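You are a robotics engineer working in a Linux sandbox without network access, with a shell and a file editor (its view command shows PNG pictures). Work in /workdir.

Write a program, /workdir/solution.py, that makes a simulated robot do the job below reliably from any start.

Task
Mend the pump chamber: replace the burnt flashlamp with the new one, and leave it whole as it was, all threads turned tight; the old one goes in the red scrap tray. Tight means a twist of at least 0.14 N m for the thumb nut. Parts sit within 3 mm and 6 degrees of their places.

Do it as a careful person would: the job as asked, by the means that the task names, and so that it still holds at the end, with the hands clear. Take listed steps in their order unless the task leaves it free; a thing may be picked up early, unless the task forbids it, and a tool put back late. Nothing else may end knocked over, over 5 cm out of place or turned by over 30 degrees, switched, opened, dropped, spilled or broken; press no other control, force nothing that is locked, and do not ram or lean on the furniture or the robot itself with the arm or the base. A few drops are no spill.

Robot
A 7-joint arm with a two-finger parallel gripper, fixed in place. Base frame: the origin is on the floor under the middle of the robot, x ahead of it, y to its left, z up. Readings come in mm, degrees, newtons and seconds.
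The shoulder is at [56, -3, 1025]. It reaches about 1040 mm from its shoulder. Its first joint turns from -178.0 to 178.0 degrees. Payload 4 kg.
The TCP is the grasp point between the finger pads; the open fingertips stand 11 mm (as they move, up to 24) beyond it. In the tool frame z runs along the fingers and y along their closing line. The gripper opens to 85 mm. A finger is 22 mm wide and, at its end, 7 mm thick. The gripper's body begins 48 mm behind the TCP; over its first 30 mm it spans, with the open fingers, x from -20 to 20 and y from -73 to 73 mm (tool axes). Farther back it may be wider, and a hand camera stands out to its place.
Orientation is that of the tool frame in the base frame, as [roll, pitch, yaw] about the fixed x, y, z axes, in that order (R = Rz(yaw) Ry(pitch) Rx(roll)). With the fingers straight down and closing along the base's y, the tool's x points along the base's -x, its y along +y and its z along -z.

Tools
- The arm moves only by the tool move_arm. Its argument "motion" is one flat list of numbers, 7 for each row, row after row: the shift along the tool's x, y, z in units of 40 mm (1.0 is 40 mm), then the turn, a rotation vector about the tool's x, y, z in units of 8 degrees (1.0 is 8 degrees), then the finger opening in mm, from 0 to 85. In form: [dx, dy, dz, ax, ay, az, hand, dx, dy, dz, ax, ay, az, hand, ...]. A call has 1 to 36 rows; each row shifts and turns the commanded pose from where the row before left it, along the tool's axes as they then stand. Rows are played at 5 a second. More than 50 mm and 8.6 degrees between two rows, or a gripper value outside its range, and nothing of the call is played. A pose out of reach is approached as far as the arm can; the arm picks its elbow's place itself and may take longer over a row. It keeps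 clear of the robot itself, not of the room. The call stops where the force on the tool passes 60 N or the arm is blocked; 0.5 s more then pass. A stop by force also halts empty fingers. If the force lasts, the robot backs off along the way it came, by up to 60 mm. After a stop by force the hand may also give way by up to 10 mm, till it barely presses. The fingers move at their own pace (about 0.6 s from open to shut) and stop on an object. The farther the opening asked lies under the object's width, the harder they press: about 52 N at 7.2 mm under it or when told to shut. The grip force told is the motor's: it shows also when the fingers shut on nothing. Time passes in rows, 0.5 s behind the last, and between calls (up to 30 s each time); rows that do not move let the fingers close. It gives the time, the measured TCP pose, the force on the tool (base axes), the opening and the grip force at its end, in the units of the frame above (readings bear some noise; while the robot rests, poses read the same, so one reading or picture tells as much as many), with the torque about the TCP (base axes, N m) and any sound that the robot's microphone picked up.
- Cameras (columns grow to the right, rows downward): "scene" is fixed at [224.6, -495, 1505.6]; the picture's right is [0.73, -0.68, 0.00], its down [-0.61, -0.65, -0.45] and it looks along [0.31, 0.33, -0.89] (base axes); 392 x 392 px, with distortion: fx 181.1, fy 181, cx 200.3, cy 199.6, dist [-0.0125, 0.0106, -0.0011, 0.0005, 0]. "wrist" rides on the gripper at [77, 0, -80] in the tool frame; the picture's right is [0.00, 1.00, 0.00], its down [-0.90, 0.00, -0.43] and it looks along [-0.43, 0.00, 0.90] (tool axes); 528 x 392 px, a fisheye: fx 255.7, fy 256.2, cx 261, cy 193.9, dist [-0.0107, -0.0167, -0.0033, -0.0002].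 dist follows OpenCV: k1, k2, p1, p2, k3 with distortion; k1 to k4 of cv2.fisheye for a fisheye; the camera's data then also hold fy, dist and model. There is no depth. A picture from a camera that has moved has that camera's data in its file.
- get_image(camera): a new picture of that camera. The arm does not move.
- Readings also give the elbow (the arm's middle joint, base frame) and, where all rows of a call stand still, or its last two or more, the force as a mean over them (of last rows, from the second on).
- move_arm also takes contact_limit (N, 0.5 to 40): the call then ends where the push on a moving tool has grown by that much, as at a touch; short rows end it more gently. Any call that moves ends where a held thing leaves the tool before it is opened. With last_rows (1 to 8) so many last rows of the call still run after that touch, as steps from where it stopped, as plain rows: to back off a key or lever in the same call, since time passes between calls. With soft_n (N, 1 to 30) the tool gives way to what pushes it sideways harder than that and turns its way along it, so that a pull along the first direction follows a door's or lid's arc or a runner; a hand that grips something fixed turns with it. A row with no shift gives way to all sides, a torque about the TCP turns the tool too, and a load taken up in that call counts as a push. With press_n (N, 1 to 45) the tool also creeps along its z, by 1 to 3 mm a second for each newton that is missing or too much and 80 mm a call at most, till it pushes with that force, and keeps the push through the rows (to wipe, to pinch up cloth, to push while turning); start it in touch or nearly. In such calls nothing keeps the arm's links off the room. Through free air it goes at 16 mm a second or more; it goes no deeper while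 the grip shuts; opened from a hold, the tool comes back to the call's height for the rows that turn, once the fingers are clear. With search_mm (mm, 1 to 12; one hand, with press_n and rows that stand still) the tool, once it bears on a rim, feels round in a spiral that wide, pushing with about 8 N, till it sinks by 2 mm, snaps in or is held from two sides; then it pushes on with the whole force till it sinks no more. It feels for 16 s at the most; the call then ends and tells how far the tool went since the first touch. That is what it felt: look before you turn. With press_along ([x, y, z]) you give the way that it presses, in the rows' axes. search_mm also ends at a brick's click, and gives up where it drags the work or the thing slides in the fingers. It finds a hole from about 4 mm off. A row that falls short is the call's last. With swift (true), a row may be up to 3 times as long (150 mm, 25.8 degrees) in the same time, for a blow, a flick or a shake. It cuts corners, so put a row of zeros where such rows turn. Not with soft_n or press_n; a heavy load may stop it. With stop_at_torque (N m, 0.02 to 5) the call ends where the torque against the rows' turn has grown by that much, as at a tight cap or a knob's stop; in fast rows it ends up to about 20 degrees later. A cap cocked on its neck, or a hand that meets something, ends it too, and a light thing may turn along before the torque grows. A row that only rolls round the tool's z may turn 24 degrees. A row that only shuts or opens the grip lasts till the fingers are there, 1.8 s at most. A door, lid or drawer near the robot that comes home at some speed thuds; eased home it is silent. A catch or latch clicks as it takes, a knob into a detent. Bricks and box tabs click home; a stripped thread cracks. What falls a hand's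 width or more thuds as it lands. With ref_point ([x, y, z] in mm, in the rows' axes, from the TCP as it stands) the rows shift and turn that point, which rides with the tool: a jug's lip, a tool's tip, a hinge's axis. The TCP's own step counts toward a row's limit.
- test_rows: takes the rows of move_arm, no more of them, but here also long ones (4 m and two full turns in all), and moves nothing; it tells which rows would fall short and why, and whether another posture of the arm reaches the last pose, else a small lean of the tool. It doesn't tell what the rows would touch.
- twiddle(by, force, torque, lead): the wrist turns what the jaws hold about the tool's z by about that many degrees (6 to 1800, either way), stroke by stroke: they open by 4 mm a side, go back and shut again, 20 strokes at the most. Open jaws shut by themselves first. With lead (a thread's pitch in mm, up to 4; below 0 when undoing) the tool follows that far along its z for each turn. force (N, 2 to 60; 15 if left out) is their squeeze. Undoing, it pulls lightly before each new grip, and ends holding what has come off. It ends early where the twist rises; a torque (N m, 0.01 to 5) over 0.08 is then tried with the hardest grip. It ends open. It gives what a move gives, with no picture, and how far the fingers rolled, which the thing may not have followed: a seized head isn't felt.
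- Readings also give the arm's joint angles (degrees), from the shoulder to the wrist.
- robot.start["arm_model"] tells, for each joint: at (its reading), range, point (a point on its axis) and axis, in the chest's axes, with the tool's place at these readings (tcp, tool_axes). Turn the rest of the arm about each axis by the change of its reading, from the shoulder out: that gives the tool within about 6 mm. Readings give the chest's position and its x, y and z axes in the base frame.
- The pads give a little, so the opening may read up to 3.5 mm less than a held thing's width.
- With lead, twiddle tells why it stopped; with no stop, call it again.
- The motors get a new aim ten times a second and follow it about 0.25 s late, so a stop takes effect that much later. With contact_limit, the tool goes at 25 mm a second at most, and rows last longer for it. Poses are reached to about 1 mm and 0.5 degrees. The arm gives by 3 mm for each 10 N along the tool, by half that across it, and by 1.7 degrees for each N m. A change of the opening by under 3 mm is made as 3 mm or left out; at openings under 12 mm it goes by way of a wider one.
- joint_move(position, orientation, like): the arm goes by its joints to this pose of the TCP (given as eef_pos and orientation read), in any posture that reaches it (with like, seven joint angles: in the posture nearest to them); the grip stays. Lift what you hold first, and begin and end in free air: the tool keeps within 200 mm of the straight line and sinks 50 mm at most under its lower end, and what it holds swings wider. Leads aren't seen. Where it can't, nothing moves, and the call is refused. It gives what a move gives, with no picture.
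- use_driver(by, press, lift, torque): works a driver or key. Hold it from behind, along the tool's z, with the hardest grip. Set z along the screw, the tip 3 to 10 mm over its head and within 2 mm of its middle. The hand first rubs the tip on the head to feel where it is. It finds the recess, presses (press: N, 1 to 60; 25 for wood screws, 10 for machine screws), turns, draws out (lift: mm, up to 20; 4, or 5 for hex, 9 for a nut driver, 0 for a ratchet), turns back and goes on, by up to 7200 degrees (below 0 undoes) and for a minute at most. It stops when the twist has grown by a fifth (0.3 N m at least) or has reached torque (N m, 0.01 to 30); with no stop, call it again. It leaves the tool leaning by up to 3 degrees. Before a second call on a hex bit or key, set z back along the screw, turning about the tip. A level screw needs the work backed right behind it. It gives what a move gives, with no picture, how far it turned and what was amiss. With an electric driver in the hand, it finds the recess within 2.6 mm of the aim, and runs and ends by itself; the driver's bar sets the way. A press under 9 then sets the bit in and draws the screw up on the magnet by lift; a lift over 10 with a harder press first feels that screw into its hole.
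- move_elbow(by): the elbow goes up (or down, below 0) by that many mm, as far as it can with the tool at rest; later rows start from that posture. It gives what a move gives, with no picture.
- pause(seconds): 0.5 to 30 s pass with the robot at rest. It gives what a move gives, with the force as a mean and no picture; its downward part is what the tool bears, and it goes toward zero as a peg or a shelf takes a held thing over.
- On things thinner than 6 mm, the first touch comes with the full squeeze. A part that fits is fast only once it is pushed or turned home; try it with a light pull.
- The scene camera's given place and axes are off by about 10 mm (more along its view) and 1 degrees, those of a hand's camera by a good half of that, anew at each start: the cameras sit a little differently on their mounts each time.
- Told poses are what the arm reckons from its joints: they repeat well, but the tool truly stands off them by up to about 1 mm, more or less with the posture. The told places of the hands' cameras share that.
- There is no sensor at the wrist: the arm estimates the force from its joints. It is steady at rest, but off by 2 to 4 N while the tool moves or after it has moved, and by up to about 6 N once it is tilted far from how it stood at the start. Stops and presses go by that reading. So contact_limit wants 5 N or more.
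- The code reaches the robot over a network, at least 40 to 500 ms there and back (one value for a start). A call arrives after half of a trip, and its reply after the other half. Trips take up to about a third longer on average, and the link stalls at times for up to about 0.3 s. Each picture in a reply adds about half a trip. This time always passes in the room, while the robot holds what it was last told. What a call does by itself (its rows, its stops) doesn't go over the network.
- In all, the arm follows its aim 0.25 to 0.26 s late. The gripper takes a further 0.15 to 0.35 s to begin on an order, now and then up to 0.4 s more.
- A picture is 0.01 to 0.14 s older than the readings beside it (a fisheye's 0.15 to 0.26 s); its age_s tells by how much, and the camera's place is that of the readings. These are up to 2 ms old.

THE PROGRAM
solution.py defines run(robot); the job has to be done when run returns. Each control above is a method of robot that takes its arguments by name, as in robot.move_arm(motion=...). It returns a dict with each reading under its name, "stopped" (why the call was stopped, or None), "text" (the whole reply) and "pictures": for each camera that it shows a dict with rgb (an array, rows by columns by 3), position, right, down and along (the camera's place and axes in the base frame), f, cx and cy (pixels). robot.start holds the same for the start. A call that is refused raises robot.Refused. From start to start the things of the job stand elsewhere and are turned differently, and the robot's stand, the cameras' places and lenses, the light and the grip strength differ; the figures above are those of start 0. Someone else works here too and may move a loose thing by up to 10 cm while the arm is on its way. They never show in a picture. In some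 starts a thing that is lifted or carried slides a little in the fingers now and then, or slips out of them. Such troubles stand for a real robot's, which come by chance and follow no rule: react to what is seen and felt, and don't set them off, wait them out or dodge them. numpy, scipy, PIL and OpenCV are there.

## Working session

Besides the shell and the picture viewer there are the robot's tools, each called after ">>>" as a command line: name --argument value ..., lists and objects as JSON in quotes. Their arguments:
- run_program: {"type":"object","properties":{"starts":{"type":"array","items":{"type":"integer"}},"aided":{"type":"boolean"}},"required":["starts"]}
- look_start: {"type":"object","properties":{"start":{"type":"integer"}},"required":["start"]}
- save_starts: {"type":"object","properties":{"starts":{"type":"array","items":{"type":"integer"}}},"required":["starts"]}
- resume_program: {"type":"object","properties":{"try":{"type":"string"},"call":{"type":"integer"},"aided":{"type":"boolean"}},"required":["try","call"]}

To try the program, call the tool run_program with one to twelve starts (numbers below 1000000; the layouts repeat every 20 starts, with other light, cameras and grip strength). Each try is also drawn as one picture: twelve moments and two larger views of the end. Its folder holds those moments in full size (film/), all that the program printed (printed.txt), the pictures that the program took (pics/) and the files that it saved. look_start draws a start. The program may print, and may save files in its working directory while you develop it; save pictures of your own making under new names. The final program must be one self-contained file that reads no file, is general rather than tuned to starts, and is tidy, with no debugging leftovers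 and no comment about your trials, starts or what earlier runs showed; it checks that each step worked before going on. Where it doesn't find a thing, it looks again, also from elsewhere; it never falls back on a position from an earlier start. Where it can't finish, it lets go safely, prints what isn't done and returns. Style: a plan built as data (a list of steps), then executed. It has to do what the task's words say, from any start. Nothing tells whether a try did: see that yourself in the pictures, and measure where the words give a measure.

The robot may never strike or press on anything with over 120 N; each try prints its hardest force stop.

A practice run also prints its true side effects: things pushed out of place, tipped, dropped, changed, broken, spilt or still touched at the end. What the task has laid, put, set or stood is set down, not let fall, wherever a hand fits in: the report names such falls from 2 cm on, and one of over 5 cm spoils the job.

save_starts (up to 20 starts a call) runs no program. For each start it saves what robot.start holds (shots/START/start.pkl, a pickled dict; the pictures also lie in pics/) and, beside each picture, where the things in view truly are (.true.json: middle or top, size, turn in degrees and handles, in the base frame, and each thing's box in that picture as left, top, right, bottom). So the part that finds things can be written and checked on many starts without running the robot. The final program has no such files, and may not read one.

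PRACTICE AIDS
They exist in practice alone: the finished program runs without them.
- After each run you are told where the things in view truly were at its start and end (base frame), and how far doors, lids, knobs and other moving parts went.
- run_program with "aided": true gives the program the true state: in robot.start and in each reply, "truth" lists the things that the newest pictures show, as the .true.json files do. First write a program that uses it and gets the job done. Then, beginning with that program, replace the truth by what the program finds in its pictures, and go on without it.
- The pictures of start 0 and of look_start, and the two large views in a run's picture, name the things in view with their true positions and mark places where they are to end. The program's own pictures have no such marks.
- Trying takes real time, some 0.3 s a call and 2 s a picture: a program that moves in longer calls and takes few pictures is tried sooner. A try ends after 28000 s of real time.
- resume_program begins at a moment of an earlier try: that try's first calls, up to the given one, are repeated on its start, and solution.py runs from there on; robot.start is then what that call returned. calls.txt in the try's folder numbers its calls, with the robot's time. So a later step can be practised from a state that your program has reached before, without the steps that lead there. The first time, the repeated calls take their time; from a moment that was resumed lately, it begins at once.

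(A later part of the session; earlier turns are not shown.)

```bash
cd /workdir; cat dev/head.py; cat dev/eye.py
```

```text
"""Replaces the flashlamp of a pump chamber.

The hand camera is first calibrated on the chamber itself. Each thing is then found by laying its outline on the
pictures, the chamber is taken apart and put together again in the order of PLAN, and each step is checked by sight,
touch or sound, and tried afresh if it went wrong. Lengths are in mm, angles in degrees, forces in N.
"""
import functools
import itertools
import re
from dataclasses import dataclass, replace
from typing import Callable

import cv2
import numpy as np
from scipy import ndimage
from scipy.spatial import ConvexHull
from scipy.spatial.transform import Rotation


# ------------------------------------------------------------------------------------------------------ geometry

UP = np.array([0.0, 0.0, 1.0])
DOWN = np.diag([-1.0, 1.0, -1.0])       # the tool's axes when it points straight down
QUARTER_TURNS = Rotation.create_group("O").as_matrix().round()


def turn(vector):
    """The matrix of a rotation vector given in degrees."""
    return Rotation.from_rotvec(np.asarray(vector, float), degrees=True).as_matrix()


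def yawed(angle):
    return turn([0, 0, angle])


def ramp(value, low, high):
    return np.clip((value - low) / (high - low), 0, 1)


def lattice(spans, cell):
    """A grid of points that fills a box, its faces included, at most cell apart."""
    steps = [np.linspace(low, high, int(np.ceil(abs(high - low) / cell)) + 1) for low, high in spans]
    return np.stack(np.meshgrid(*steps, indexing="ij"), -1)


def skin(spans, cell):
    """Points all over the faces of a box."""
    points = lattice(spans, cell)
    inner = np.zeros(points.shape[:3], bool)
    inner[1:-1, 1:-1, 1:-1] = True
    return points[~inner]


def run_along(corners):
    """How far along a line each of its corners lies."""
    return np.r_[0, np.linalg.norm(np.diff(corners, axis=0), axis=1).cumsum()]


def spread_along(corners, count):
    """So many points, evenly spaced along a line with corners."""
    run = run_along(corners)
    return np.column_stack([np.interp(np.linspace(0, run[-1], count), run, values) for values in np.transpose(corners)])


class Pose:
    def __init__(self, position, axes=np.eye(3)):
        self.p, self.R = np.array(position, float), np.array(axes, float)

    def __matmul__(self, other):
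        return Pose(self.place(other.p), self.R @ other.R)

    def place(self, points):
        return np.asarray(points, float) @ self.R.T + self.p

    def local(self, points):
        return (np.asarray(points, float) - self.p) @ self.R

    def inverse(self):
        return Pose(-self.p @ self.R, self.R.T)

    def nudged(self, step):
        """This pose after a shift (mm) and a turn (degrees) along its own axes."""
        return self @ Pose(step[:3], turn(step[3:]))

    def raised(self, height):
        return Pose(self.p + [0, 0, height], self.R)

    def squared_to(self, direction):
        """This pose turned the least that lays one of its axes along a direction."""
        along = direction @ self.R
        nearest = np.abs(along).argmax()
        swing = np.cross(self.R[:, nearest] * np.sign(along[nearest]), direction)
        sine = np.linalg.norm(swing) + 1e-12
        return Pose(self.p, turn(swing / sine * np.degrees(np.arcsin(sine))) @ self.R)

    def step_to(self, other):
        """The shift and turn that nudged needs to make the other pose of this one."""
        return np.r_[self.local(other.p), Rotation.from_matrix(self.R.T @ other.R).as_rotvec(degrees=True)]

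    @property
    def yaw(self):
        return np.degrees(np.arctan2(self.R[1, 0], self.R[0, 0]))

    @property
    def tilt(self):
        return np.degrees(np.arccos(np.clip(self.R[2, 2], -1, 1)))


# -------------------------------------------------------------------------------------------------------- seeing


def hue_mask(rgb, hue, spread, saturation, value):
    """How surely (0 to 1) each colour is of the given hue and at least so strong and bright."""
    hsv = cv2.cvtColor(np.asarray(rgb, np.float32).reshape(-1, 1, 3), cv2.COLOR_RGB2HSV).reshape(rgb.shape)
    off = np.abs((hsv[..., 0] - hue + 180) % 360 - 180)
    return (ramp(off, spread + 4, spread) * ramp(hsv[..., 1], saturation - 0.1, saturation)
            * ramp(hsv[..., 2], 0.7 * value, value))


class Shot:
    """A white-balanced picture of the hand camera with its geometry."""

    def __init__(self, picture, mount, tool, opening):
        rgb = picture["rgb"].astype(np.float32)
        pixels = rgb[::4, ::4].reshape(-1, 3)
        pixels = pixels[(pixels.min(1) > 30) & (pixels.max(1) < 240)]
        gain = np.ones(3)
        for limit in (0.4, 0.25, 0.15):
            scaled = pixels * gain
            grey = scaled[np.ptp(scaled, axis=1) < limit * scaled.max(1)].mean(0)
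            gain *= grey.mean() / grey
        balanced, blown_out = rgb * gain, ramp(rgb, 238, 252)
        self.rgb = (balanced + blown_out * (balanced.max(-1, keepdims=True) - balanced)).astype(np.float32)
        axes = np.column_stack([picture["right"], picture["down"], picture["along"]])
        self.told = Pose(picture["position"], Rotation.from_matrix(axes).as_matrix())
        self.mount, self.tool, self.fingers = mount, tool, finger_solids(opening)
        self.focal = np.array([picture["f"], picture["fy"]], float)
        self.centre = np.array([picture["cx"], picture["cy"]], float)
        self.dist = np.array(picture["dist"], float)

    @property
    def camera(self):
        return self.told.nudged(self.mount)

    def project(self, points, camera=None):
        q = (camera or self.camera).local(points)
        radius = np.hypot(q[..., 0], q[..., 1]) + 1e-9
        angle = np.minimum(np.arctan2(radius, q[..., 2]), 1.5)
        scale = angle * np.polyval(np.r_[self.dist[::-1], 1], angle ** 2) / radius
        return q[..., :2] * scale[..., None] * self.focal + self.centre

    def shows(self, points):
        """Which points lie in the picture and are not hidden by the hand."""
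        pixels, (rows, columns) = self.project(points), self.rgb.shape[:2]
        seen = (pixels > 3).all(-1) & (pixels < [columns - 4, rows - 4]).all(-1)
        seen &= np.linalg.norm(pixels - self.centre, axis=-1) < columns / 2 - 9
        eye, points = self.tool.local(self.camera.p), self.tool.local(points)
        for finger in self.fingers:
            seen &= finger.entry(eye, points) > 1
        return seen

    def sample(self, pixels):
        pixels = pixels.astype(np.float32)
        return cv2.remap(self.rgb, pixels[..., 0], pixels[..., 1], cv2.INTER_CUBIC, borderMode=cv2.BORDER_REPLICATE)


class Paint:
    """A surface's colour: mixes of red, green and blue in which it stands out, and the range of its hue."""

    def __init__(self, mixes, *shade):
        self.mixes, self.shade = np.array(mixes, np.float32).reshape(-1, 3), shade

    def mask(self, rgb):
        return hue_mask(rgb, *self.shade)


BLUE = Paint((-1, 0, 1), 214, 14, 0.35, 22)
YELLOW = Paint((0.5, 0.5, -1), 52, 14, 0.25, 60)
GOLD = Paint((0.5, 0.5, -1), 45, 13, 0.3, 25)
COPPER = Paint((1, -0.3, -0.7), 21, 9, 0.4, 30)
RED = Paint((1, -0.5, -0.5), 0, 9, 0.4, 50)
DARK = Paint((-1 / 3, -1 / 3, -1 / 3))
GLASS = Paint([(-1.7, 0, 1.7), (-1.4, 0.1, 1.6)])
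STEEL = Paint([(1.5, 0, -1.5), (1.2, -0.1, -1.4)])
SOOT = Paint([(-0.6, 0, 0), (2, 0, -2)])


def glare(rgb):
    """How much each colour is that of a yellow or red metal with the light shining off it."""
    red, green, blue = np.moveaxis(rgb, -1, 0)
    return ramp(red, 225, 245) * ramp(red - blue, 15, 45) * ramp(green - blue, 10, 25)


def sooty(rgb):
    warmth = rgb[..., 0] - rgb[..., 2]
    return ramp(rgb[..., 0], 190, 140) * ramp(warmth, 3, 9) * ramp(warmth, 70, 35)


def glassy(rgb):
    return ramp(rgb.min(-1), 40, 170) * (0.5 + 0.5 * ramp(rgb[..., 2] - rgb[..., 0], 0, 15))


def any_of(*colours):
    return lambda rgb: np.max([colour(rgb) for colour in colours], 0)


class Solid:
    """A convex prism: an anticlockwise outline drawn out along one axis."""

    def __init__(self, outline, low, high, paint=None, axis=2):
        outline = np.array(outline, float)
        n = len(outline)
        side = np.roll(outline, -1, 0) - outline
        side = np.c_[side[:, 1], -side[:, 0], np.zeros(n)] / np.linalg.norm(side, axis=1, keepdims=True)
        points = np.vstack([np.c_[outline, np.full(n, z)] for z in (low, high)])
        self.points = np.roll(points, axis + 1, 1)
        self.normals = np.roll(np.vstack([side, [0, 0, -1], [0, 0, 1]]), axis + 1, 1)
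        self.offsets = (self.points @ self.normals.T).max(0)
        self.edges = np.array([edge for i in range(n) for edge in (
            (i, (i + 1) % n, i, n), (n + i, n + (i + 1) % n, i, n + 1), (i, n + i, (i - 1) % n, i))])
        self.paint = paint

    def holds(self, points):
        return (points @ self.normals.T <= self.offsets).all(-1)

    def entry(self, eye, points):
        """At what share of the way from the eye to each point its ray enters the solid (inf: never)."""
        speed = (points - eye) @ self.normals.T
        share = (self.offsets - self.normals @ eye) / np.where(np.abs(speed) < 1e-9, 1e-9, speed)
        enter = np.where(speed < 0, share, 0).max(-1)
        return np.where(enter < np.where(speed >= 0, share, np.inf).min(-1), enter, np.inf)

    def rim(self, eye, spacing):
        """Points on the outline that the eye sees, with the directions along it and out of it."""
        facing = self.normals @ eye > self.offsets
        points, along, outward = [], [], []
        for a, b, one, other in self.edges[facing[self.edges[:, 2]] != facing[self.edges[:, 3]]]:
            edge = self.points[b] - self.points[a]
            length = np.linalg.norm(edge)
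            if length < 0.6:
                continue
            n = max(1, int(length / spacing))
            out = np.cross(edge, self.points[a] - eye)
            out *= np.sign(out @ (self.normals[one] + self.normals[other])) / np.linalg.norm(out)
            points.append(self.points[a] + edge * ((np.arange(n) + 0.5) / n)[:, None])
            along += [edge / length] * n
            outward += [out] * n
        return np.vstack(points), np.array(along), np.array(outward)


def box(x, y, z, paint=None):
    (x0, x1), (y0, y1), (z0, z1) = [(-v / 2, v / 2) if np.isscalar(v) else sorted(v) for v in (x, y, z)]
    return Solid([(x0, y0), (x1, y0), (x1, y1), (x0, y1)], z0, z1, paint)


def rod(diameter, low, high, paint=None, axis=2, centre=(0, 0)):
    angles = np.arange(20) * np.pi / 10
    return Solid(np.c_[np.cos(angles), np.sin(angles)] * diameter * 0.503 + centre, low, high, paint, axis)


def channel(length, width, height, wall, roof, paint):
    return [box(length, width, (height / 2 - roof, height / 2), paint)] + [
        box(length, (s * width / 2, s * (width / 2 - wall)), height, paint) for s in (-1, 1)]


def fingertip(opening):
    """How far the fingertips stand beyond the TCP."""
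    return np.interp(opening, [20, 40, 57, 72, 85], [24, 22.5, 19.7, 16, 11])


def finger_solids(opening):
    tip, half = fingertip(opening), opening / 2
    return [box(70, 90, (-90, -50))] + [solid for s in (-1, 1) for solid in (
        box(24, (s * (half + 1.5), s * (half + 13)), (tip - 40, tip + 1)),
        box(40, (s * (half + 1.5), s * 75), (-70, tip - 34)))]


def outline(shot, solids, pose, spacing=2.5):
    """The points of a thing's outline that a shot shows: in the thing's axes, in pixels, their normals, paints."""
    eye = pose.local(shot.camera.p)
    found = []
    for solid in solids:
        if solid.paint is None:
            continue
        points, along, outward = solid.rim(eye, spacing)
        seen = shot.shows(pose.place(points))
        for other in solids:
            if other is not solid:
                entry = other.entry(eye, points + outward * 0.6)
                seen &= np.isinf(entry) if other.paint is solid.paint else entry > 0.99
        pixels, ahead, beside = [shot.project(pose.place(points + d * 0.5)) for d in (0, along, outward)]
        normals = (ahead - pixels) @ [[0, 1], [-1, 0]]
        normals *= np.sign((normals * (beside - pixels)).sum(1, keepdims=True))
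        normals /= np.linalg.norm(normals, axis=1, keepdims=True) + 1e-9
        if seen.any():
            found.append((points[seen], pixels[seen], normals[seen], solid.paint))
    return found


def match_edges(shot, solids, pose, reach):
    """Seeks the colour edge within reach (pixels) of each outline point."""
    steps = np.arange(-reach - 2.5, reach + 2.6, 0.5)
    matches = []
    for points, pixels, normals, paint in outline(shot, solids, pose):
        line = pixels[:, None] + steps[:, None] * normals[:, None]
        colours = np.mean([shot.sample(line + k * normals[:, None, ::-1] * [1, -1]) for k in (-1, 0, 1)], 0)
        level = colours @ paint.mixes.T
        fall = np.maximum(level[:, 3:-5] + level[:, 2:-6] - level[:, 5:-3] - level[:, 6:-2], 0).max(-1) / 2
        score = fall[:, 1:-1] * (fall[:, 1:-1] >= np.maximum(fall[:, :-2], fall[:, 2:]))
        if paint.shade:
            mask = paint.mask(colours)
            score = score * mask[:, 1:-9] * (1 - 0.9 * mask[:, 10:])
        best = np.argmax(np.minimum(score, 25 + 0.2 * score) * np.exp(-(steps[5:-5] / reach) ** 2), 1)
        rows = np.arange(len(best))
        before, peak, after = [fall[rows, best + k] for k in range(3)]
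        offset = steps[best + 5] + np.clip(0.25 * (after - before) / np.maximum(2 * peak - before - after, 1e-3), -1, 1)
        matches.append((points, pixels + offset[:, None] * normals, normals, ramp(score[rows, best], 4, 20)))
    return [np.concatenate(column) for column in zip(*matches)]


def settle(residuals, state, sigma, weights, scale):
    """Robust least squares; sigma holds how far each unknown is expected to lie from zero."""
    state = state.copy()
    free = np.flatnonzero(sigma)
    for _ in range(4):
        error = residuals(state)
        slopes = np.column_stack([residuals(state + 0.02 * np.eye(len(state))[i]) - error for i in free]) / 0.02
        weighted = slopes.T * weights / (1 + (error / scale) ** 2) ** 2
        prior = 1 / sigma[free] ** 2
        state[free] -= np.linalg.solve(weighted @ slopes + np.diag(prior), weighted @ error + prior * state[free])
    return state


def fit(shots, solids, guess, sigma, reaches=(8, 4, 2, 1.5), calibrate=False):
    """Lays a thing's outline on the shots. Gives its pose and the share of the outline that lies on an edge.

    The share is taken for its ends and for its sides, and the lesser counts. With calibrate, the camera's seat on
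    its mount is fitted too; edges found from afar then count for little, as they could lead it astray.
    """
    mount = shots[0].mount
    state = np.r_[np.zeros(6), mount]
    sigma = np.r_[sigma, np.multiply([4, 4, 8, 0.5, 0.5, 0.5], calibrate)]

    def residuals(state):
        pose = guess.nudged(state[:6])
        return np.concatenate([((shot.project(pose.place(points), shot.told.nudged(state[6:])) - pixels)
                                * normals).sum(1) for shot, (points, pixels, normals, _) in matches])

    for reach in reaches:
        matches = [(shot, match_edges(shot, solids, guess.nudged(state[:6]), reach)) for shot in shots]
        matches = [(shot, match) for shot, match in matches if match]
        if not matches:
            return guess, 0.0
        weights = np.concatenate([match[3] for _, match in matches])
        state = settle(residuals, state, sigma, weights * (1.5 / reach) ** (2 * calibrate), 0.8 * reach)
        mount[:] = state[6:]
    error = residuals(state)
    on_edge = (weights > 0.2) & (np.abs(error) < 1.2)
    level_axes = np.argsort(np.abs(guess.R[2]))[:2]
    leverage = [(residuals(state + np.eye(12)[axis]) - error) ** 2 + 1e-9 for axis in level_axes]
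    return guess.nudged(state[:6]), min(np.average(on_edge, weights=share) for share in leverage)


def evidence(shots, solids, pose):
    """How many points of a thing's outline lie on an edge, less half of those that do not."""
    total = 0
    for shot in shots:
        match = match_edges(shot, solids, pose, 1.5)
        if match:
            points, pixels, normals, weights = match
            error = ((shot.project(pose.place(points)) - pixels) * normals).sum(1)
            total += np.where((weights > 0.2) & (np.abs(error) < 1), 1, -0.5).sum()
    return total


def seek(shots, face, colour, centre, radius, levels):
    """Level poses near centre at which all shots show a patch of this colour, the likeliest first.

    The face gives the patch's length, its width and its height over the thing's middle.
    """
    length, width, rise = face
    cell = max(2.0, width / 12)
    border = max(6.0, 2 * cell)

    def grid(span):
        steps = np.arange(-int(span / cell), int(span / cell) + 1) * cell
        return np.stack(np.meshgrid(steps, steps, [0.0]), -1)[:, :, 0]

    offsets, patch = grid(radius + length / 2 + border), grid(np.hypot(length, width) / 2 + border)
    stencils = {}
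    for yaw in range(0, 180, 4 if length > 4 * width else 10):
        beyond = (np.abs(patch @ yawed(yaw))[..., :2] - [length / 2, width / 2]).max(-1)
        face, ring = beyond < 0, (beyond > 1) & (beyond < 1 + border)
        stencils[yaw] = (face / face.sum() - ring / ring.sum()).astype(np.float32)
    best = np.zeros(offsets.shape)
    for level in levels:
        points = offsets + [centre[0], centre[1], level + rise]
        plans = [np.where(shot.shows(points), colour(shot.sample(shot.project(points))), np.nan) for shot in shots]
        plan = np.nan_to_num(np.fmin.reduce(plans)).astype(np.float32)
        for yaw, stencil in stencils.items():
            score = cv2.filter2D(plan, -1, stencil)
            better = score > best[..., 0]
            best[better, 0], best[better, 1:] = score[better], (level, yaw)
    scores = best[..., 0] * (np.linalg.norm(offsets, axis=-1) < radius)
    poses = []
    while scores.max() > 0.15 and len(poses) < 8:
        at = np.unravel_index(scores.argmax(), scores.shape)
        poses.append(Pose(offsets[at] + [centre[0], centre[1], best[at][1]], yawed(best[at][2])))
        apart = np.abs((offsets - offsets[at]) @ poses[-1].R)
        scores[(apart[..., 0] < 0.7 * length) & (apart[..., 1] < width)] = 0
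    return poses


def carve(shots, colour, grid):
    """How surely each point of a grid lies within something of this colour, by the two shots that doubt it most."""
    points = grid.reshape(len(grid), -1, 3)
    views = [np.where(shot.shows(points), colour(shot.sample(shot.project(points))), np.nan) for shot in shots]
    return np.nan_to_num(np.sort(views, 0)[:2].mean(0)).reshape(grid.shape[:3])


def tumble(grid, filled, solids, rng, tries=300):
    """Poses, any way up, at which a thing fills what has been carved out of a grid, the likeliest first."""
    hull = ConvexHull(np.vstack([solid.points for solid in solids]))
    size, corner, cell = hull.max_bound - hull.min_bound, grid[0, 0, 0], grid[1, 1, 1] - grid[0, 0, 0]
    cloud = rng.uniform(hull.min_bound - 6, hull.max_bound + 6, (5000, 3))
    beyond = (np.c_[cloud, np.ones(len(cloud))] @ hull.equations.T).max(1)
    probes = np.vstack([cloud[(beyond < -1) & (beyond > -6)][:120], cloud[beyond > 1.5][:120]])

    def score(states):
        places = probes @ turn(-states[:, 3:]) + states[:, None, :3]
        values = ndimage.map_coordinates(filled, np.moveaxis((places - corner) / cell, -1, 0), order=1)
        return values[:, :120].mean(1) - values[:, 120:].mean(1)

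    odds = ndimage.uniform_filter(filled.astype(float), int(size.min() / cell.max())).clip(0).ravel() ** 3 + 1e-12
    states = np.c_[rng.choice(grid.reshape(-1, 3), tries, p=odds / odds.sum()), rng.normal(0, 70, (tries, 3))]
    best = score(states)
    for spread in np.geomspace(1, 0.1, 120):
        steps = rng.normal(0, spread, states.shape) * rng.random((tries, 1)) * np.repeat([0.15 * size.max(), 40], 3)
        scores = score(states + steps)
        better = scores > best
        states[better] += steps[better]
        best[better] = scores[better]
    return [Pose(states[i, :3], turn(states[i, 3:])) for i in np.argsort(-best) if best[i] > 0.12]
```

```bash
cd /workdir; sed -n 1,470p dev/job.py
```

```text
# ---------------------------------------------------------------------------------------------------- the things


@dataclass(frozen=True, eq=False)
class Grasp:
    """A way to hold a part."""

    pose: Pose              # the tool, in the part's axes
    width: float            # the part's width between the fingers
    opening: float          # the fingers' opening to go round it
    squeeze: float          # the opening asked to hold it
    depth: float            # how far the hand has to back off to be clear of it
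    plain: bool = False     # the grasp from above by which the part is taken out and put in
    risk: float = 0         # how much less sure it is than a deep, square grasp with wide fingers


@dataclass(frozen=True, eq=False)
class Kind:
    """A sort of thing. Its axes lie in its middle: x along it, z up. The fingers close along its y."""

    size: tuple
    solids: list
    colour: Callable        # how much a colour is its own
    grip: float = 0         # the TCP's height over its middle
    opening: float = 0
    squeeze: float = 0
    entry: float = 0        # how far over its seat it is clear of the chamber
    gate: float = 0         # how far over its seat the fit becomes close
    seated: float = 2.8     # up to how far over its seat it may first bear and still be in it
    carry: float = 0        # how far over the bench it is kept while it is carried, beyond the usual gap
    waist: float = 0        # how far along its z it is held when it has fallen over
    fallen: list = None     # its solids when it has fallen over, if it needs others then
    hollow: Solid = None    # a space within them that gives the fingers no hold
    round_about: int = None  # the axis about which it is round

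    def sigma(self, *values):
        """How far a pose may be off along and about each axis; turns that change nothing are left out."""
        sigma = np.array(values, float)
        if self.round_about is not None:
            sigma[3 + self.round_about] = 0
        return sigma

    def level_sigma(self, pose, shift, angle):
        """The same for a thing that can only have slid and turned on what bears it."""
        upward = pose.R[2] ** 2
        return self.sigma(*(shift + (0.3 - shift) * upward), *(angle * upward.round(2)))

    def alike(self, pose, other):
        """Whether the thing looks about the same in two poses."""
        along, _, up = (pose.R * other.R).sum(0)
        return np.linalg.norm(pose.p - other.p) < 8 and up > 0.95 and (self.round_about == 2 or abs(along) > 0.97)

    def laid_flat(self, pose, level):
        """A pose tipped onto the nearest face and set on a level."""
        axes = pose.squared_to(UP).R
        return Pose([*pose.p[:2], level + np.abs(axes[2]) @ self.size / 2], axes)

    def plain_grasp(self, angle=0, along=0):
        return Grasp(Pose([along, 0, self.grip], yawed(angle) @ DOWN), self.size[1], self.opening, self.squeeze,
                     self.size[2] / 2 + 36 - self.grip, plain=True, risk=abs(along) / 40)


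def lamp_kind(glass, caps, colour, masks=()):
    solids = [rod(10, -55, 55, glass, 0), rod(12, -77, -55, caps, 0), rod(12, 55, 77, caps, 0), *masks]
    return Kind((154, 12, 12), solids, colour,
                grip=20, opening=28, squeeze=6, entry=18, gate=6, seated=2, carry=20, round_about=0)


LABEL = box(85, 28, (24.2, 24.3), YELLOW)
NUT = Kind((22, 22, 21), [rod(20.6, -2.3, 10.2, GOLD), rod(12.4, -10.5, -2.3, GOLD), rod(6.2, 10.3, 10.4, DARK),
                          rod(6.2, -10.7, -10.6, DARK)], any_of(GOLD.mask, glare),
           grip=16.5, opening=36, squeeze=10, entry=18, gate=16, waist=3, round_about=2)
COVER = Kind((216, 57, 48), [box(216, 56.8, (23.9, 24), BLUE), LABEL], any_of(BLUE.mask, YELLOW.mask),
             grip=18, opening=72, squeeze=45, entry=72, gate=23,
             fallen=[box(216, 56.8, 48, BLUE), LABEL], hollow=box(180, 50, (-25, 21)))
HOOD = Kind((96, 40, 40), channel(95.1, 38.8, 39.1, 3.3, 2.1, GOLD), any_of(GOLD.mask, glare),
            grip=23, opening=52, squeeze=30, entry=42, gate=6)
CLIP = Kind((18, 32, 28), channel(17.2, 31.4, 27.6, 4.3, 11.5, COPPER), any_of(COPPER.mask, glare),
            grip=21, opening=44, squeeze=20, entry=20, gate=12, seated=4)
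NEW_LAMP = lamp_kind(GLASS, STEEL, glassy, [rod(20, -80, -70, axis=0), rod(20, 70, 80, axis=0)])   # its ends show badly
OLD_LAMP = lamp_kind(SOOT, SOOT, sooty)
TRAY = Kind((200, 90, 22), [box(199, 89, 22, RED)], RED.mask)
LAMPS = (NEW_LAMP, OLD_LAMP)

# The chamber's axes lie in the middle of its shut cover: x along it, y toward the robot.
PARTS = {
    "left nut": (NUT, (99, 0, 34.5)),
    "right nut": (NUT, (-99, 0, 34.5)),
    "cover": (COVER, (0, 0, 0)),
    "hood": (HOOD, (0, 0, -4)),
    "left clip": (CLIP, (65, 0, 4)),
    "right clip": (CLIP, (-65, 0, 4)),
    "burnt lamp": (OLD_LAMP, (0, 0, 0)),
    "new lamp": (NEW_LAMP, (0, 0, 0)),
}
SHUT_CHAMBER = COVER.solids + [rod(22, 24, 45, centre=(x, 0)) for x in (-99, 99)]

# What stands in the way, as x, y, length, width and top: in the axes of the chamber, of the tray and of the new lamp.
FIXTURES = [
    (0, 0, 227, 68, -24), (0, 0, 278, 50, -39), (0, -44, 76, 20, -32), (0, 0, 110, 24, -9),     # base, feet, pipes, bed
    (68.5, 0, 28, 24, 5), (-68.5, 0, 28, 24, 5), (99, 0, 7, 7, 47), (-99, 0, 7, 7, 47),         # holders, studs
    (-180, -110, 16, 16, 56), (-20, -165, 180, 160, 2), (-250, -350, 900, 400, 56),             # post, glasses, optics
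]
TRAY_WALLS = [(0, 0, 200, 90, -7), (97, 0, 6, 90, 11), (-97, 0, 6, 90, 11), (0, 42, 200, 6, 11), (0, -42, 200, 6, 11)]
LAMP_REST = [(0, 0, 172, 52, -19), (70, 0, 28, 26, 4), (-70, 0, 28, 26, 4)]
BENCH_LEVEL = -49.5                     # the bench top, in the chamber's axes
BENCH = ((-470, 125), (-100, 186))      # the stretch of it on which parts may be turned over
STORE = ((-470, 125), (-10, 186))       # the stretch of it on which parts are set aside
TRAY_FLOOR, REST_HEIGHT = 4, 19.5       # how far over the bench a lamp lies in the tray and on its rest
THREAD_LENGTH, THREAD_PITCH, NUT_TORQUE = 6, 1, 0.3
TRAVEL_HEIGHT = 112                     # over the bench, for the lowest point of the empty hand
TRAVEL_GAP = 10                         # between hand or load and what they pass over
LANES = (60, 85, 110)                   # how far in front of the chamber a load may be taken past it
SEEN = 0.42                             # the share of an outline that proves a thing to be there

LOOKOUTS = [(440, -20), (470, 50), (400, -280), (400, 240), (600, -20), (280, -20)]     # to seek the chamber from

# Places over the chamber from which the camera is calibrated: position, roll from the chamber's x, lean.
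CALIBRATION_VIEWS = [
    ((0, 70, 150), 90, (0, 20, 0)), ((0, 20, 140), 45, (0, 0, 0)), ((30, 0, 105), 0, (0, 0, 0)),
    ((0, 40, 105), 90, (0, 0, 0)), ((-30, 0, 105), 180, (0, 0, 0)), ((-20, 0, 100), 90, (25, 10, 0)),
    ((20, 0, 100), 90, (-25, 10, 0)), ((0, 70, 85), 90, (0, 35, 0)),
]
WORKING_VIEWS = [((x, 0, 92), 0, (0, 0, 0)) for x in (99, 20, -60)]

# A spiral of shifts at which a part is tried when it bears on something short of its seat.
NUDGES = [yawed(137.5 * k - 47.5) @ [0.4 * np.sqrt(k), 0, 0] for k in (0, *range(20))]


@dataclass(eq=False)
class Part:
    name: str
    kind: Kind
    seat: Pose = None       # its place in the chamber
    pose: Pose = None       # where it was last seen or set down
    home: Pose = None       # where it belongs when it is not in the chamber, if it has such a place
    lost: bool = False      # it is not at pose, only somewhere near
    handled: bool = False   # it has been in the fingers
    misses: tuple = ()      # the tool poses in which the fingers have failed to take it since it was last held

    @property
    def in_chamber(self):
        return np.linalg.norm((self.pose.p - self.seat.p)[:2]) < 10 and self.pose.tilt < 15

    @property
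    def solids(self):
        return self.kind.fallen if self.kind.fallen and self.pose.tilt > 10 else self.kind.solids

    def doubt(self, grasp, pose):
        """How much a grasp of the part in a pose is like those that have failed."""
        steps = [miss.step_to(pose @ grasp.pose) / [8, 8, 8, 15, 15, 15] for miss in self.misses]
        return sum(6 * np.exp(-step @ step) for step in steps)


class Trouble(Exception):
    """A step did not go as meant and has to be tried afresh."""


class Dropped(Trouble):
    """The held part has left the fingers."""


# ------------------------------------------------------------------------------------------------------- the arm

SHOULDER = np.array([60.0, 0.0, 1025.0])
UPPER_ARM, FOREARM, WRIST_BEHIND_TCP, WRIST_REACH = 420, 314, 310, 720
SURVEY_LEAN = (0, 25, 0)                # points the hand camera straight down


def hand_axes(roll, lean=(0, 0, 0)):
    return yawed(roll) @ DOWN @ turn(lean)


def bearing(position):
    x, y, _ = np.moveaxis(position - SHOULDER, -1, 0)
    return np.degrees(np.arctan2(y, x))


def roll_and_lean(tool, near):
    """A tool pose's roll, counted within half a turn of near, and its lean from straight down."""
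    roll = (np.degrees(np.arctan2(-tool.R[0, 1], tool.R[1, 1])) - near + 180) % 360 + near - 180
    return np.r_[roll, Rotation.from_matrix(hand_axes(roll).T @ tool.R).as_rotvec(degrees=True)]


def overreach(tool):
    """How far a tool pose would have to come toward the robot to be within reach."""
    wrist = tool.p - WRIST_BEHIND_TCP * tool.R[:, 2] - SHOULDER
    return np.hypot(wrist[..., 0], wrist[..., 1]) - np.sqrt(np.maximum(WRIST_REACH ** 2 - wrist[..., 2] ** 2, 0))


def within_reach(tool):
    wrist = tool.place([0, 0, -WRIST_BEHIND_TCP])
    return Pose(tool.p - yawed(bearing(wrist))[:, 0] * max(overreach(tool), 0), tool.R)


def comes_easily(tool):
    """Whether the arm comes down to a leaning tool pose with its elbow up and no joint near its end."""
    wrist = tool.raised(100).p - WRIST_BEHIND_TCP * tool.R[:, 2] - SHOULDER
    span, heading = np.minimum(np.linalg.norm(wrist, axis=-1), WRIST_REACH), bearing(wrist + SHOULDER)
    sag = np.arccos(np.clip((FOREARM ** 2 + span ** 2 - UPPER_ARM ** 2) / (2 * FOREARM * span), -1, 1))
    pitch, toward = np.arcsin(wrist[..., 2] / span) - sag, np.radians(heading)
    forearm = np.stack([np.cos(pitch) * np.cos(toward), np.cos(pitch) * np.sin(toward), np.sin(pitch)], -1)
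    roll = (roll_and_lean(tool, 0)[0] - heading) % 360
    return (span > 350) & (overreach(tool.raised(45)) < 0) & (forearm @ tool.R[:, 2] > -0.35) & (abs(roll - 180) < 140)


@functools.lru_cache
def hand_points(opening, sweep=0):
    """Points all over the fingers, knuckles, body, camera and wrist, as they come in along the tool by sweep."""
    half, tip = opening / 2, fingertip(opening - 16)
    pieces = [((-11, 11), (s * (half - 8), s * (half + 9)), (-14, tip), 6) for s in (-1, 1)]
    pieces += [((-20, 20), (-half - 33, half + 33), (-42, -14), 10), ((-24, 24), (-75, 75), (-85, -42), 12),
               ((25, 105), (-28, 28), (-105, -55), 12), ((-46, 46), (-46, 46), (-350, -85), 16)]
    return np.vstack([skin((x, y, (back - sweep * (back < -14), front)), cell) for x, y, (back, front), cell in pieces])


class Arm:
    def __init__(self, robot):
        self.robot, self.reply = robot, robot.start
        self.opening = 85.0         # the opening asked of the fingers
        self.mount = np.zeros(6)    # how the camera sits off its told place
        self.snaps = 0              # how many clips have been heard to snap

    @property
    def tool(self):
        axes = Rotation.from_euler("xyz", self.reply["orientation"], degrees=True).as_matrix()
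        return Pose(self.reply["eef_pos"], axes)

    @property
    def width(self):
        return self.reply["grip_width"]

    @property
    def twisted(self):
        """Whether many turns of the hand have wound the shoulder round toward the end of its range."""
        first, _, third = self.reply["joint angles"][:3]
        return abs(first) > 100 or abs(third) > 115

    def call(self, control, **arguments):
        """Runs one control and gives why it stopped ("" if it ran to its end)."""
        try:
            self.reply = getattr(self.robot, control)(**arguments)
        except self.robot.Refused as refusal:
            raise Trouble(f"the robot refused a move: {refusal}")
        self.snaps += any(line.startswith("heard") and "snap" in line for line in self.reply["text"].splitlines())
        stopped = self.reply["stopped"] or ""
        if "left the tool" in stopped:
            raise Dropped("it slipped out of the fingers")
        return stopped

    def look(self):
        picture = self.robot.get_image(camera="wrist")["pictures"]["wrist"]
        return Shot(picture, self.mount, self.tool, self.width)

    def play(self, rows, **options):
        """Plays rows of six with the opening asked. Tells whether a contact limit ended them."""
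        for first in range(0, len(rows), 36):
            motion = [float(value) for row in rows[first:first + 36] for value in (*row, self.opening)]
            stopped = self.call("move_arm", motion=motion, **options)
            if "as much as was asked" in stopped:
                return True
            if stopped:
                raise Trouble(f"the arm was {stopped}")
        return False

    def swing_to(self, position):
        """Goes by the joints, with the shoulder unwound, to where the camera looks straight down beside a position."""
        heading = float(bearing(np.array(position)))
        axes = Rotation.from_matrix(hand_axes(180 + heading, SURVEY_LEAN)).as_euler("xyz", degrees=True)
        self.call("joint_move", position=position, orientation=axes.tolist(), like=[heading, 0, 0, 70, 0, 80, 0])

    def line_to(self, goal, step, via=()):
        """The poses along straight moves. A large roll is made upright, and the way that the last joint allows."""
        tool = self.tool
        start = roll_and_lean(tool, 180 + bearing(tool.p) + self.reply["joint angles"][6])
        places, turns = [tool.p, *via, goal.p], [start, roll_and_lean(goal, start[0])]
        if abs(turns[1][0] - start[0]) > 20:
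            end = roll_and_lean(goal, 180 + bearing(goal.p))
            turns = [start, start * [1, 0, 0, 0], end * [1, 0, 0, 0], end]
        count = 1 + int(np.ceil(max(run_along(places)[-1] / step, run_along(turns)[-1] / 8, 1)))
        return [Pose(position, hand_axes(angles[0], angles[1:]))
                for position, angles in zip(spread_along(places, count), spread_along(turns, count))]

    def follow(self, poses, **options):
        rows = [a.step_to(b) / [40, 40, 40, 8, 8, 8] for a, b in zip(poses, poses[1:])]
        return self.play(rows + [np.zeros(6)], **options)

    def is_at(self, goal):
        return np.linalg.norm(self.tool.p - goal.p) < 4

    def go(self, goal, step=35.0, **options):
        """Moves straight to a tool pose, by step mm a row. Tells whether a contact limit stopped it short."""
        for _ in range(3):
            if self.follow(self.line_to(goal, step), **options):
                return True
            if self.is_at(goal):
                return False
        raise Trouble("a place is out of reach")

    def line_up(self, goal):
        """Repeats the last bit of a move until the tool stands closely on the goal."""
        for _ in range(3):
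            if np.linalg.norm((self.tool.p - goal.p)[:2]) > 0.35:
                self.go(goal)

    def sink(self, depth, force):
        """Goes slowly straight down. Tells whether it touched with that force."""
        row = np.r_[self.tool.R.T @ [0, 0, -2 / 40], 0, 0, 0]
        return self.play([row] * int(np.ceil(depth / 2)) + [np.zeros(6)], contact_limit=force)

    def drag(self, shifts, force):
        """Goes through small level shifts while it bears down with a force."""
        rows = [np.r_[self.tool.R.T @ shift / 40, 0, 0, 0] for shift in shifts]
        self.play([np.zeros(6)] * 3 + rows + [np.zeros(6)], press_n=force)

    def set_fingers(self, opening):
        self.opening = opening
        self.play([np.zeros(6)])


# --------------------------------------------------------------------------------------------- room on the bench


class Block:
    """An upright box about a pose (or about many places at once), from low to high over the pose's middle."""

    def __init__(self, pose, length, width, low, high=1000.0, shift=0.0):
        self.axes = yawed(pose.yaw)[:2, :2].T
        self.centre = pose.p[..., :2] + shift * self.axes[0]
        self.half = np.array([length, width]) / 2
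        self.low, self.high = pose.p[..., 2].min() + low, pose.p[..., 2].max() + high

    def gap(self, other):
        if self.low >= other.high or other.low >= self.high:
            return np.inf
        axes = np.vstack([self.axes, other.axes])
        spans = np.abs(axes @ self.axes.T) @ self.half + np.abs(axes @ other.axes.T) @ other.half
        return (np.abs((self.centre - other.centre) @ axes.T) - spans).max(-1)


class Relief:
    """A map of how high things stand on the bench, each widened by a margin."""

    CELL, CELLS = 2, 900

    def __init__(self, blocks, margin, centre, floor):
        self.corner = centre[:2] - self.CELL * self.CELLS / 2
        self.heights = np.full((self.CELLS, self.CELLS), floor, np.float32)
        for block in sorted(blocks, key=lambda block: block.high):
            corners = block.centre + ([[1, 1], [1, -1], [-1, -1], [-1, 1]] * (block.half + margin)) @ block.axes
            cv2.fillConvexPoly(self.heights, self.cells(corners), float(max(block.high, floor)))

    def cells(self, points):
        return ((points[..., :2] - self.corner) / self.CELL + 0.5).astype(np.int32)

    def headroom(self, points):
        """How far a set of points (or each of many sets) could sink."""
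        cells = self.cells(points).clip(0, self.CELLS - 1)
        return (points[..., 2] - self.heights[cells[..., 1], cells[..., 0]]).min(-1)


class Room:
    """Tells how hemmed in the hand is among blocks that stand on a floor."""

    CRAMPED, BLOCKED = 1.5, 4       # beyond these the hand would come close to something, or touch it

    def __init__(self, blocks, centre, floor):
        self.floor = floor
        self.tight, self.near, self.wide = [Relief(blocks, margin, centre, floor) for margin in (1.5, 5, 14)]

    def crowding(self, tool, opening):
        """A cost for coming in along the tool to a pose (or to each of many places) with the fingers so wide."""
        hand = hand_points(opening, sweep=80) @ tool.R.T
        hand = tool.p[..., None, :] + hand[hand[:, 2] < max(self.floor + TRAVEL_HEIGHT - tool.p[..., 2].min(), 0)]
        return (3 * np.maximum(0.5 - self.tight.headroom(hand), 0) + 0.08 * np.clip(2 - self.near.headroom(hand), 0, 20)
                + 0.03 * np.clip(4 - self.wide.headroom(hand), 0, 30))


def body_block(kind, pose):
    """The upright box round a thing, however it lies."""
    x, y, _ = pose.R[:, np.abs(pose.R[2]).round(1).argmin()]
    level = Pose(pose.p, yawed(np.degrees(np.arctan2(y, x))))
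    length, width, height = np.abs(level.R.T @ pose.R) @ kind.size
    return Block(level, length, width, -height / 2, height / 2)


@functools.lru_cache
def body_points(kind, cell=10):
    return skin([(-extent / 2, extent / 2) for extent in kind.size], cell)


def hand_blocks(kind, pose):
    """The room that the open hand takes round a part: fingertips, knuckles, body and camera."""
    return [Block(pose, 24, kind.opening + 26, kind.grip - 24), Block(pose, 40, kind.opening + 66, kind.grip + 14),
            Block(pose, 48, 150, kind.grip + 42), Block(pose, 80, 56, kind.grip + 55, shift=-65)]


def sight_block(kind, pose):
    """The room that has to be free for the camera to see a part's near end."""
    return Block(pose, 30, kind.size[1], 12 - kind.size[2] / 2, shift=-kind.size[0] / 2 - 10)


def least_gap(blocks, others):
    return functools.reduce(np.minimum, (block.gap(other) for block in blocks for other in others), 100.0)


# ------------------------------------------------------------------------------------ freeing and righting a part


@functools.lru_cache
def walled_points(kind, axis):
    """A point for each 2 square mm of a part's middle plane that has a wall to be gripped on either side."""
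    half, across = np.array(kind.size) / 2, np.eye(3)[axis]
    points = lattice([(-extent, extent) for extent in (half - 1) * (1 - across)], 1.4).reshape(-1, 3)
    walls = np.array([points + side * (half - 2) * across for side in (1, -1)])
    walled = np.any([solid.holds(walls) for solid in kind.fallen or kind.solids], 0)
    if kind.hollow:
        walled &= ~kind.hollow.holds(walls)
    return points[walled.all(0)]


def gives_hold(kind, tool, axis):
    """How many square mm of a part's walls the pads have in a tool pose; none if the hand itself would hit it."""
    size = np.array(kind.size)
    hand = hand_points(size[axis] + 16)
    if (np.abs(tool.place(hand[hand[:, 2] <= -14])) < size / 2).all(1).any():
        return 0
    x, _, z = tool.local(walled_points(kind, axis)).T
    return 2 * np.sum((np.abs(x) < 10) & (z > -13) & (z < fingertip(size[axis]) - 2))


@functools.lru_cache
def square_grasps(kind):
    """The ways to hold a part squarely across two of its faces, with the fingertips at its middle."""
    size, grasps = np.array(kind.size), []
    holds = (0, size[0] / 2 - 20, 20 - size[0] / 2) if size[0] > 60 else (0,)
    for axis, side, angle, hold in itertools.product(np.flatnonzero(size < 60), (1, -1), range(0, 360, 15), holds):
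        across, width = side * np.eye(3)[axis], size[axis]
        toward = turn(angle * across) @ np.roll(across, 1)
        middle = np.array([hold, 0, kind.waist]) * (across == 0)
        tool = Pose(middle - fingertip(width) * toward, np.column_stack([np.cross(across, toward), across, toward]))
        area = gives_hold(kind, tool, axis)
        if area >= 30:
            grasps.append(Grasp(tool, width, width + 16, width - 12, depth=46, risk=40 / area))
    return grasps


def best_slide(part, room, blocks, chamber, cell=4, cells=30):
    """The tool pose on top of a part and the shifts that slide it well away from all else, if that gains room."""
    shifts = lattice([(-cell * cells, cell * cells)] * 2 + [(0, 0)], cell)[:, :, 0] @ chamber.R.T
    places, start = Pose(part.pose.p + shifts, part.pose.R), (cells, cells)
    gap = least_gap([body_block(part.kind, places)], blocks)
    outward = (chamber.local(places.p)[..., :2] - np.max(BENCH, 1) + 25).max(-1)
    passable = (gap > min(gap[start], 2) - 1) & (outward < max(outward[start], 0) + 1)
    height = body_block(part.kind, part.pose).high - part.pose.p[2] + fingertip(0)
    best, most = None, 4
    for roll in (90, 180, 270, 0):
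        tool = Pose(places.p + height * UP, hand_axes(chamber.yaw + roll))
        crowding = np.where(passable & comes_easily(tool), room.crowding(tool, 0), np.inf)
        toll = np.where(crowding < Room.BLOCKED, 0.3 + crowding / 10 + 0.3 * (gap < 3), np.inf)
        cost = np.where(shifts.any(-1), np.inf, toll)
        for _ in range(cells):
            cost = np.minimum(cost, ndimage.minimum_filter(cost, 3) + toll)
        gain = np.minimum(gap, 36) - gap[start] - cost - np.linalg.norm(shifts, axis=-1) / 50
        if gain.max() > most:
            way = [np.unravel_index(gain.argmax(), gain.shape)]
            while way[0] != start:
                around = itertools.product(*[(i, max(i - 1, 0), min(i + 1, 2 * cells)) for i in way[0]])
```

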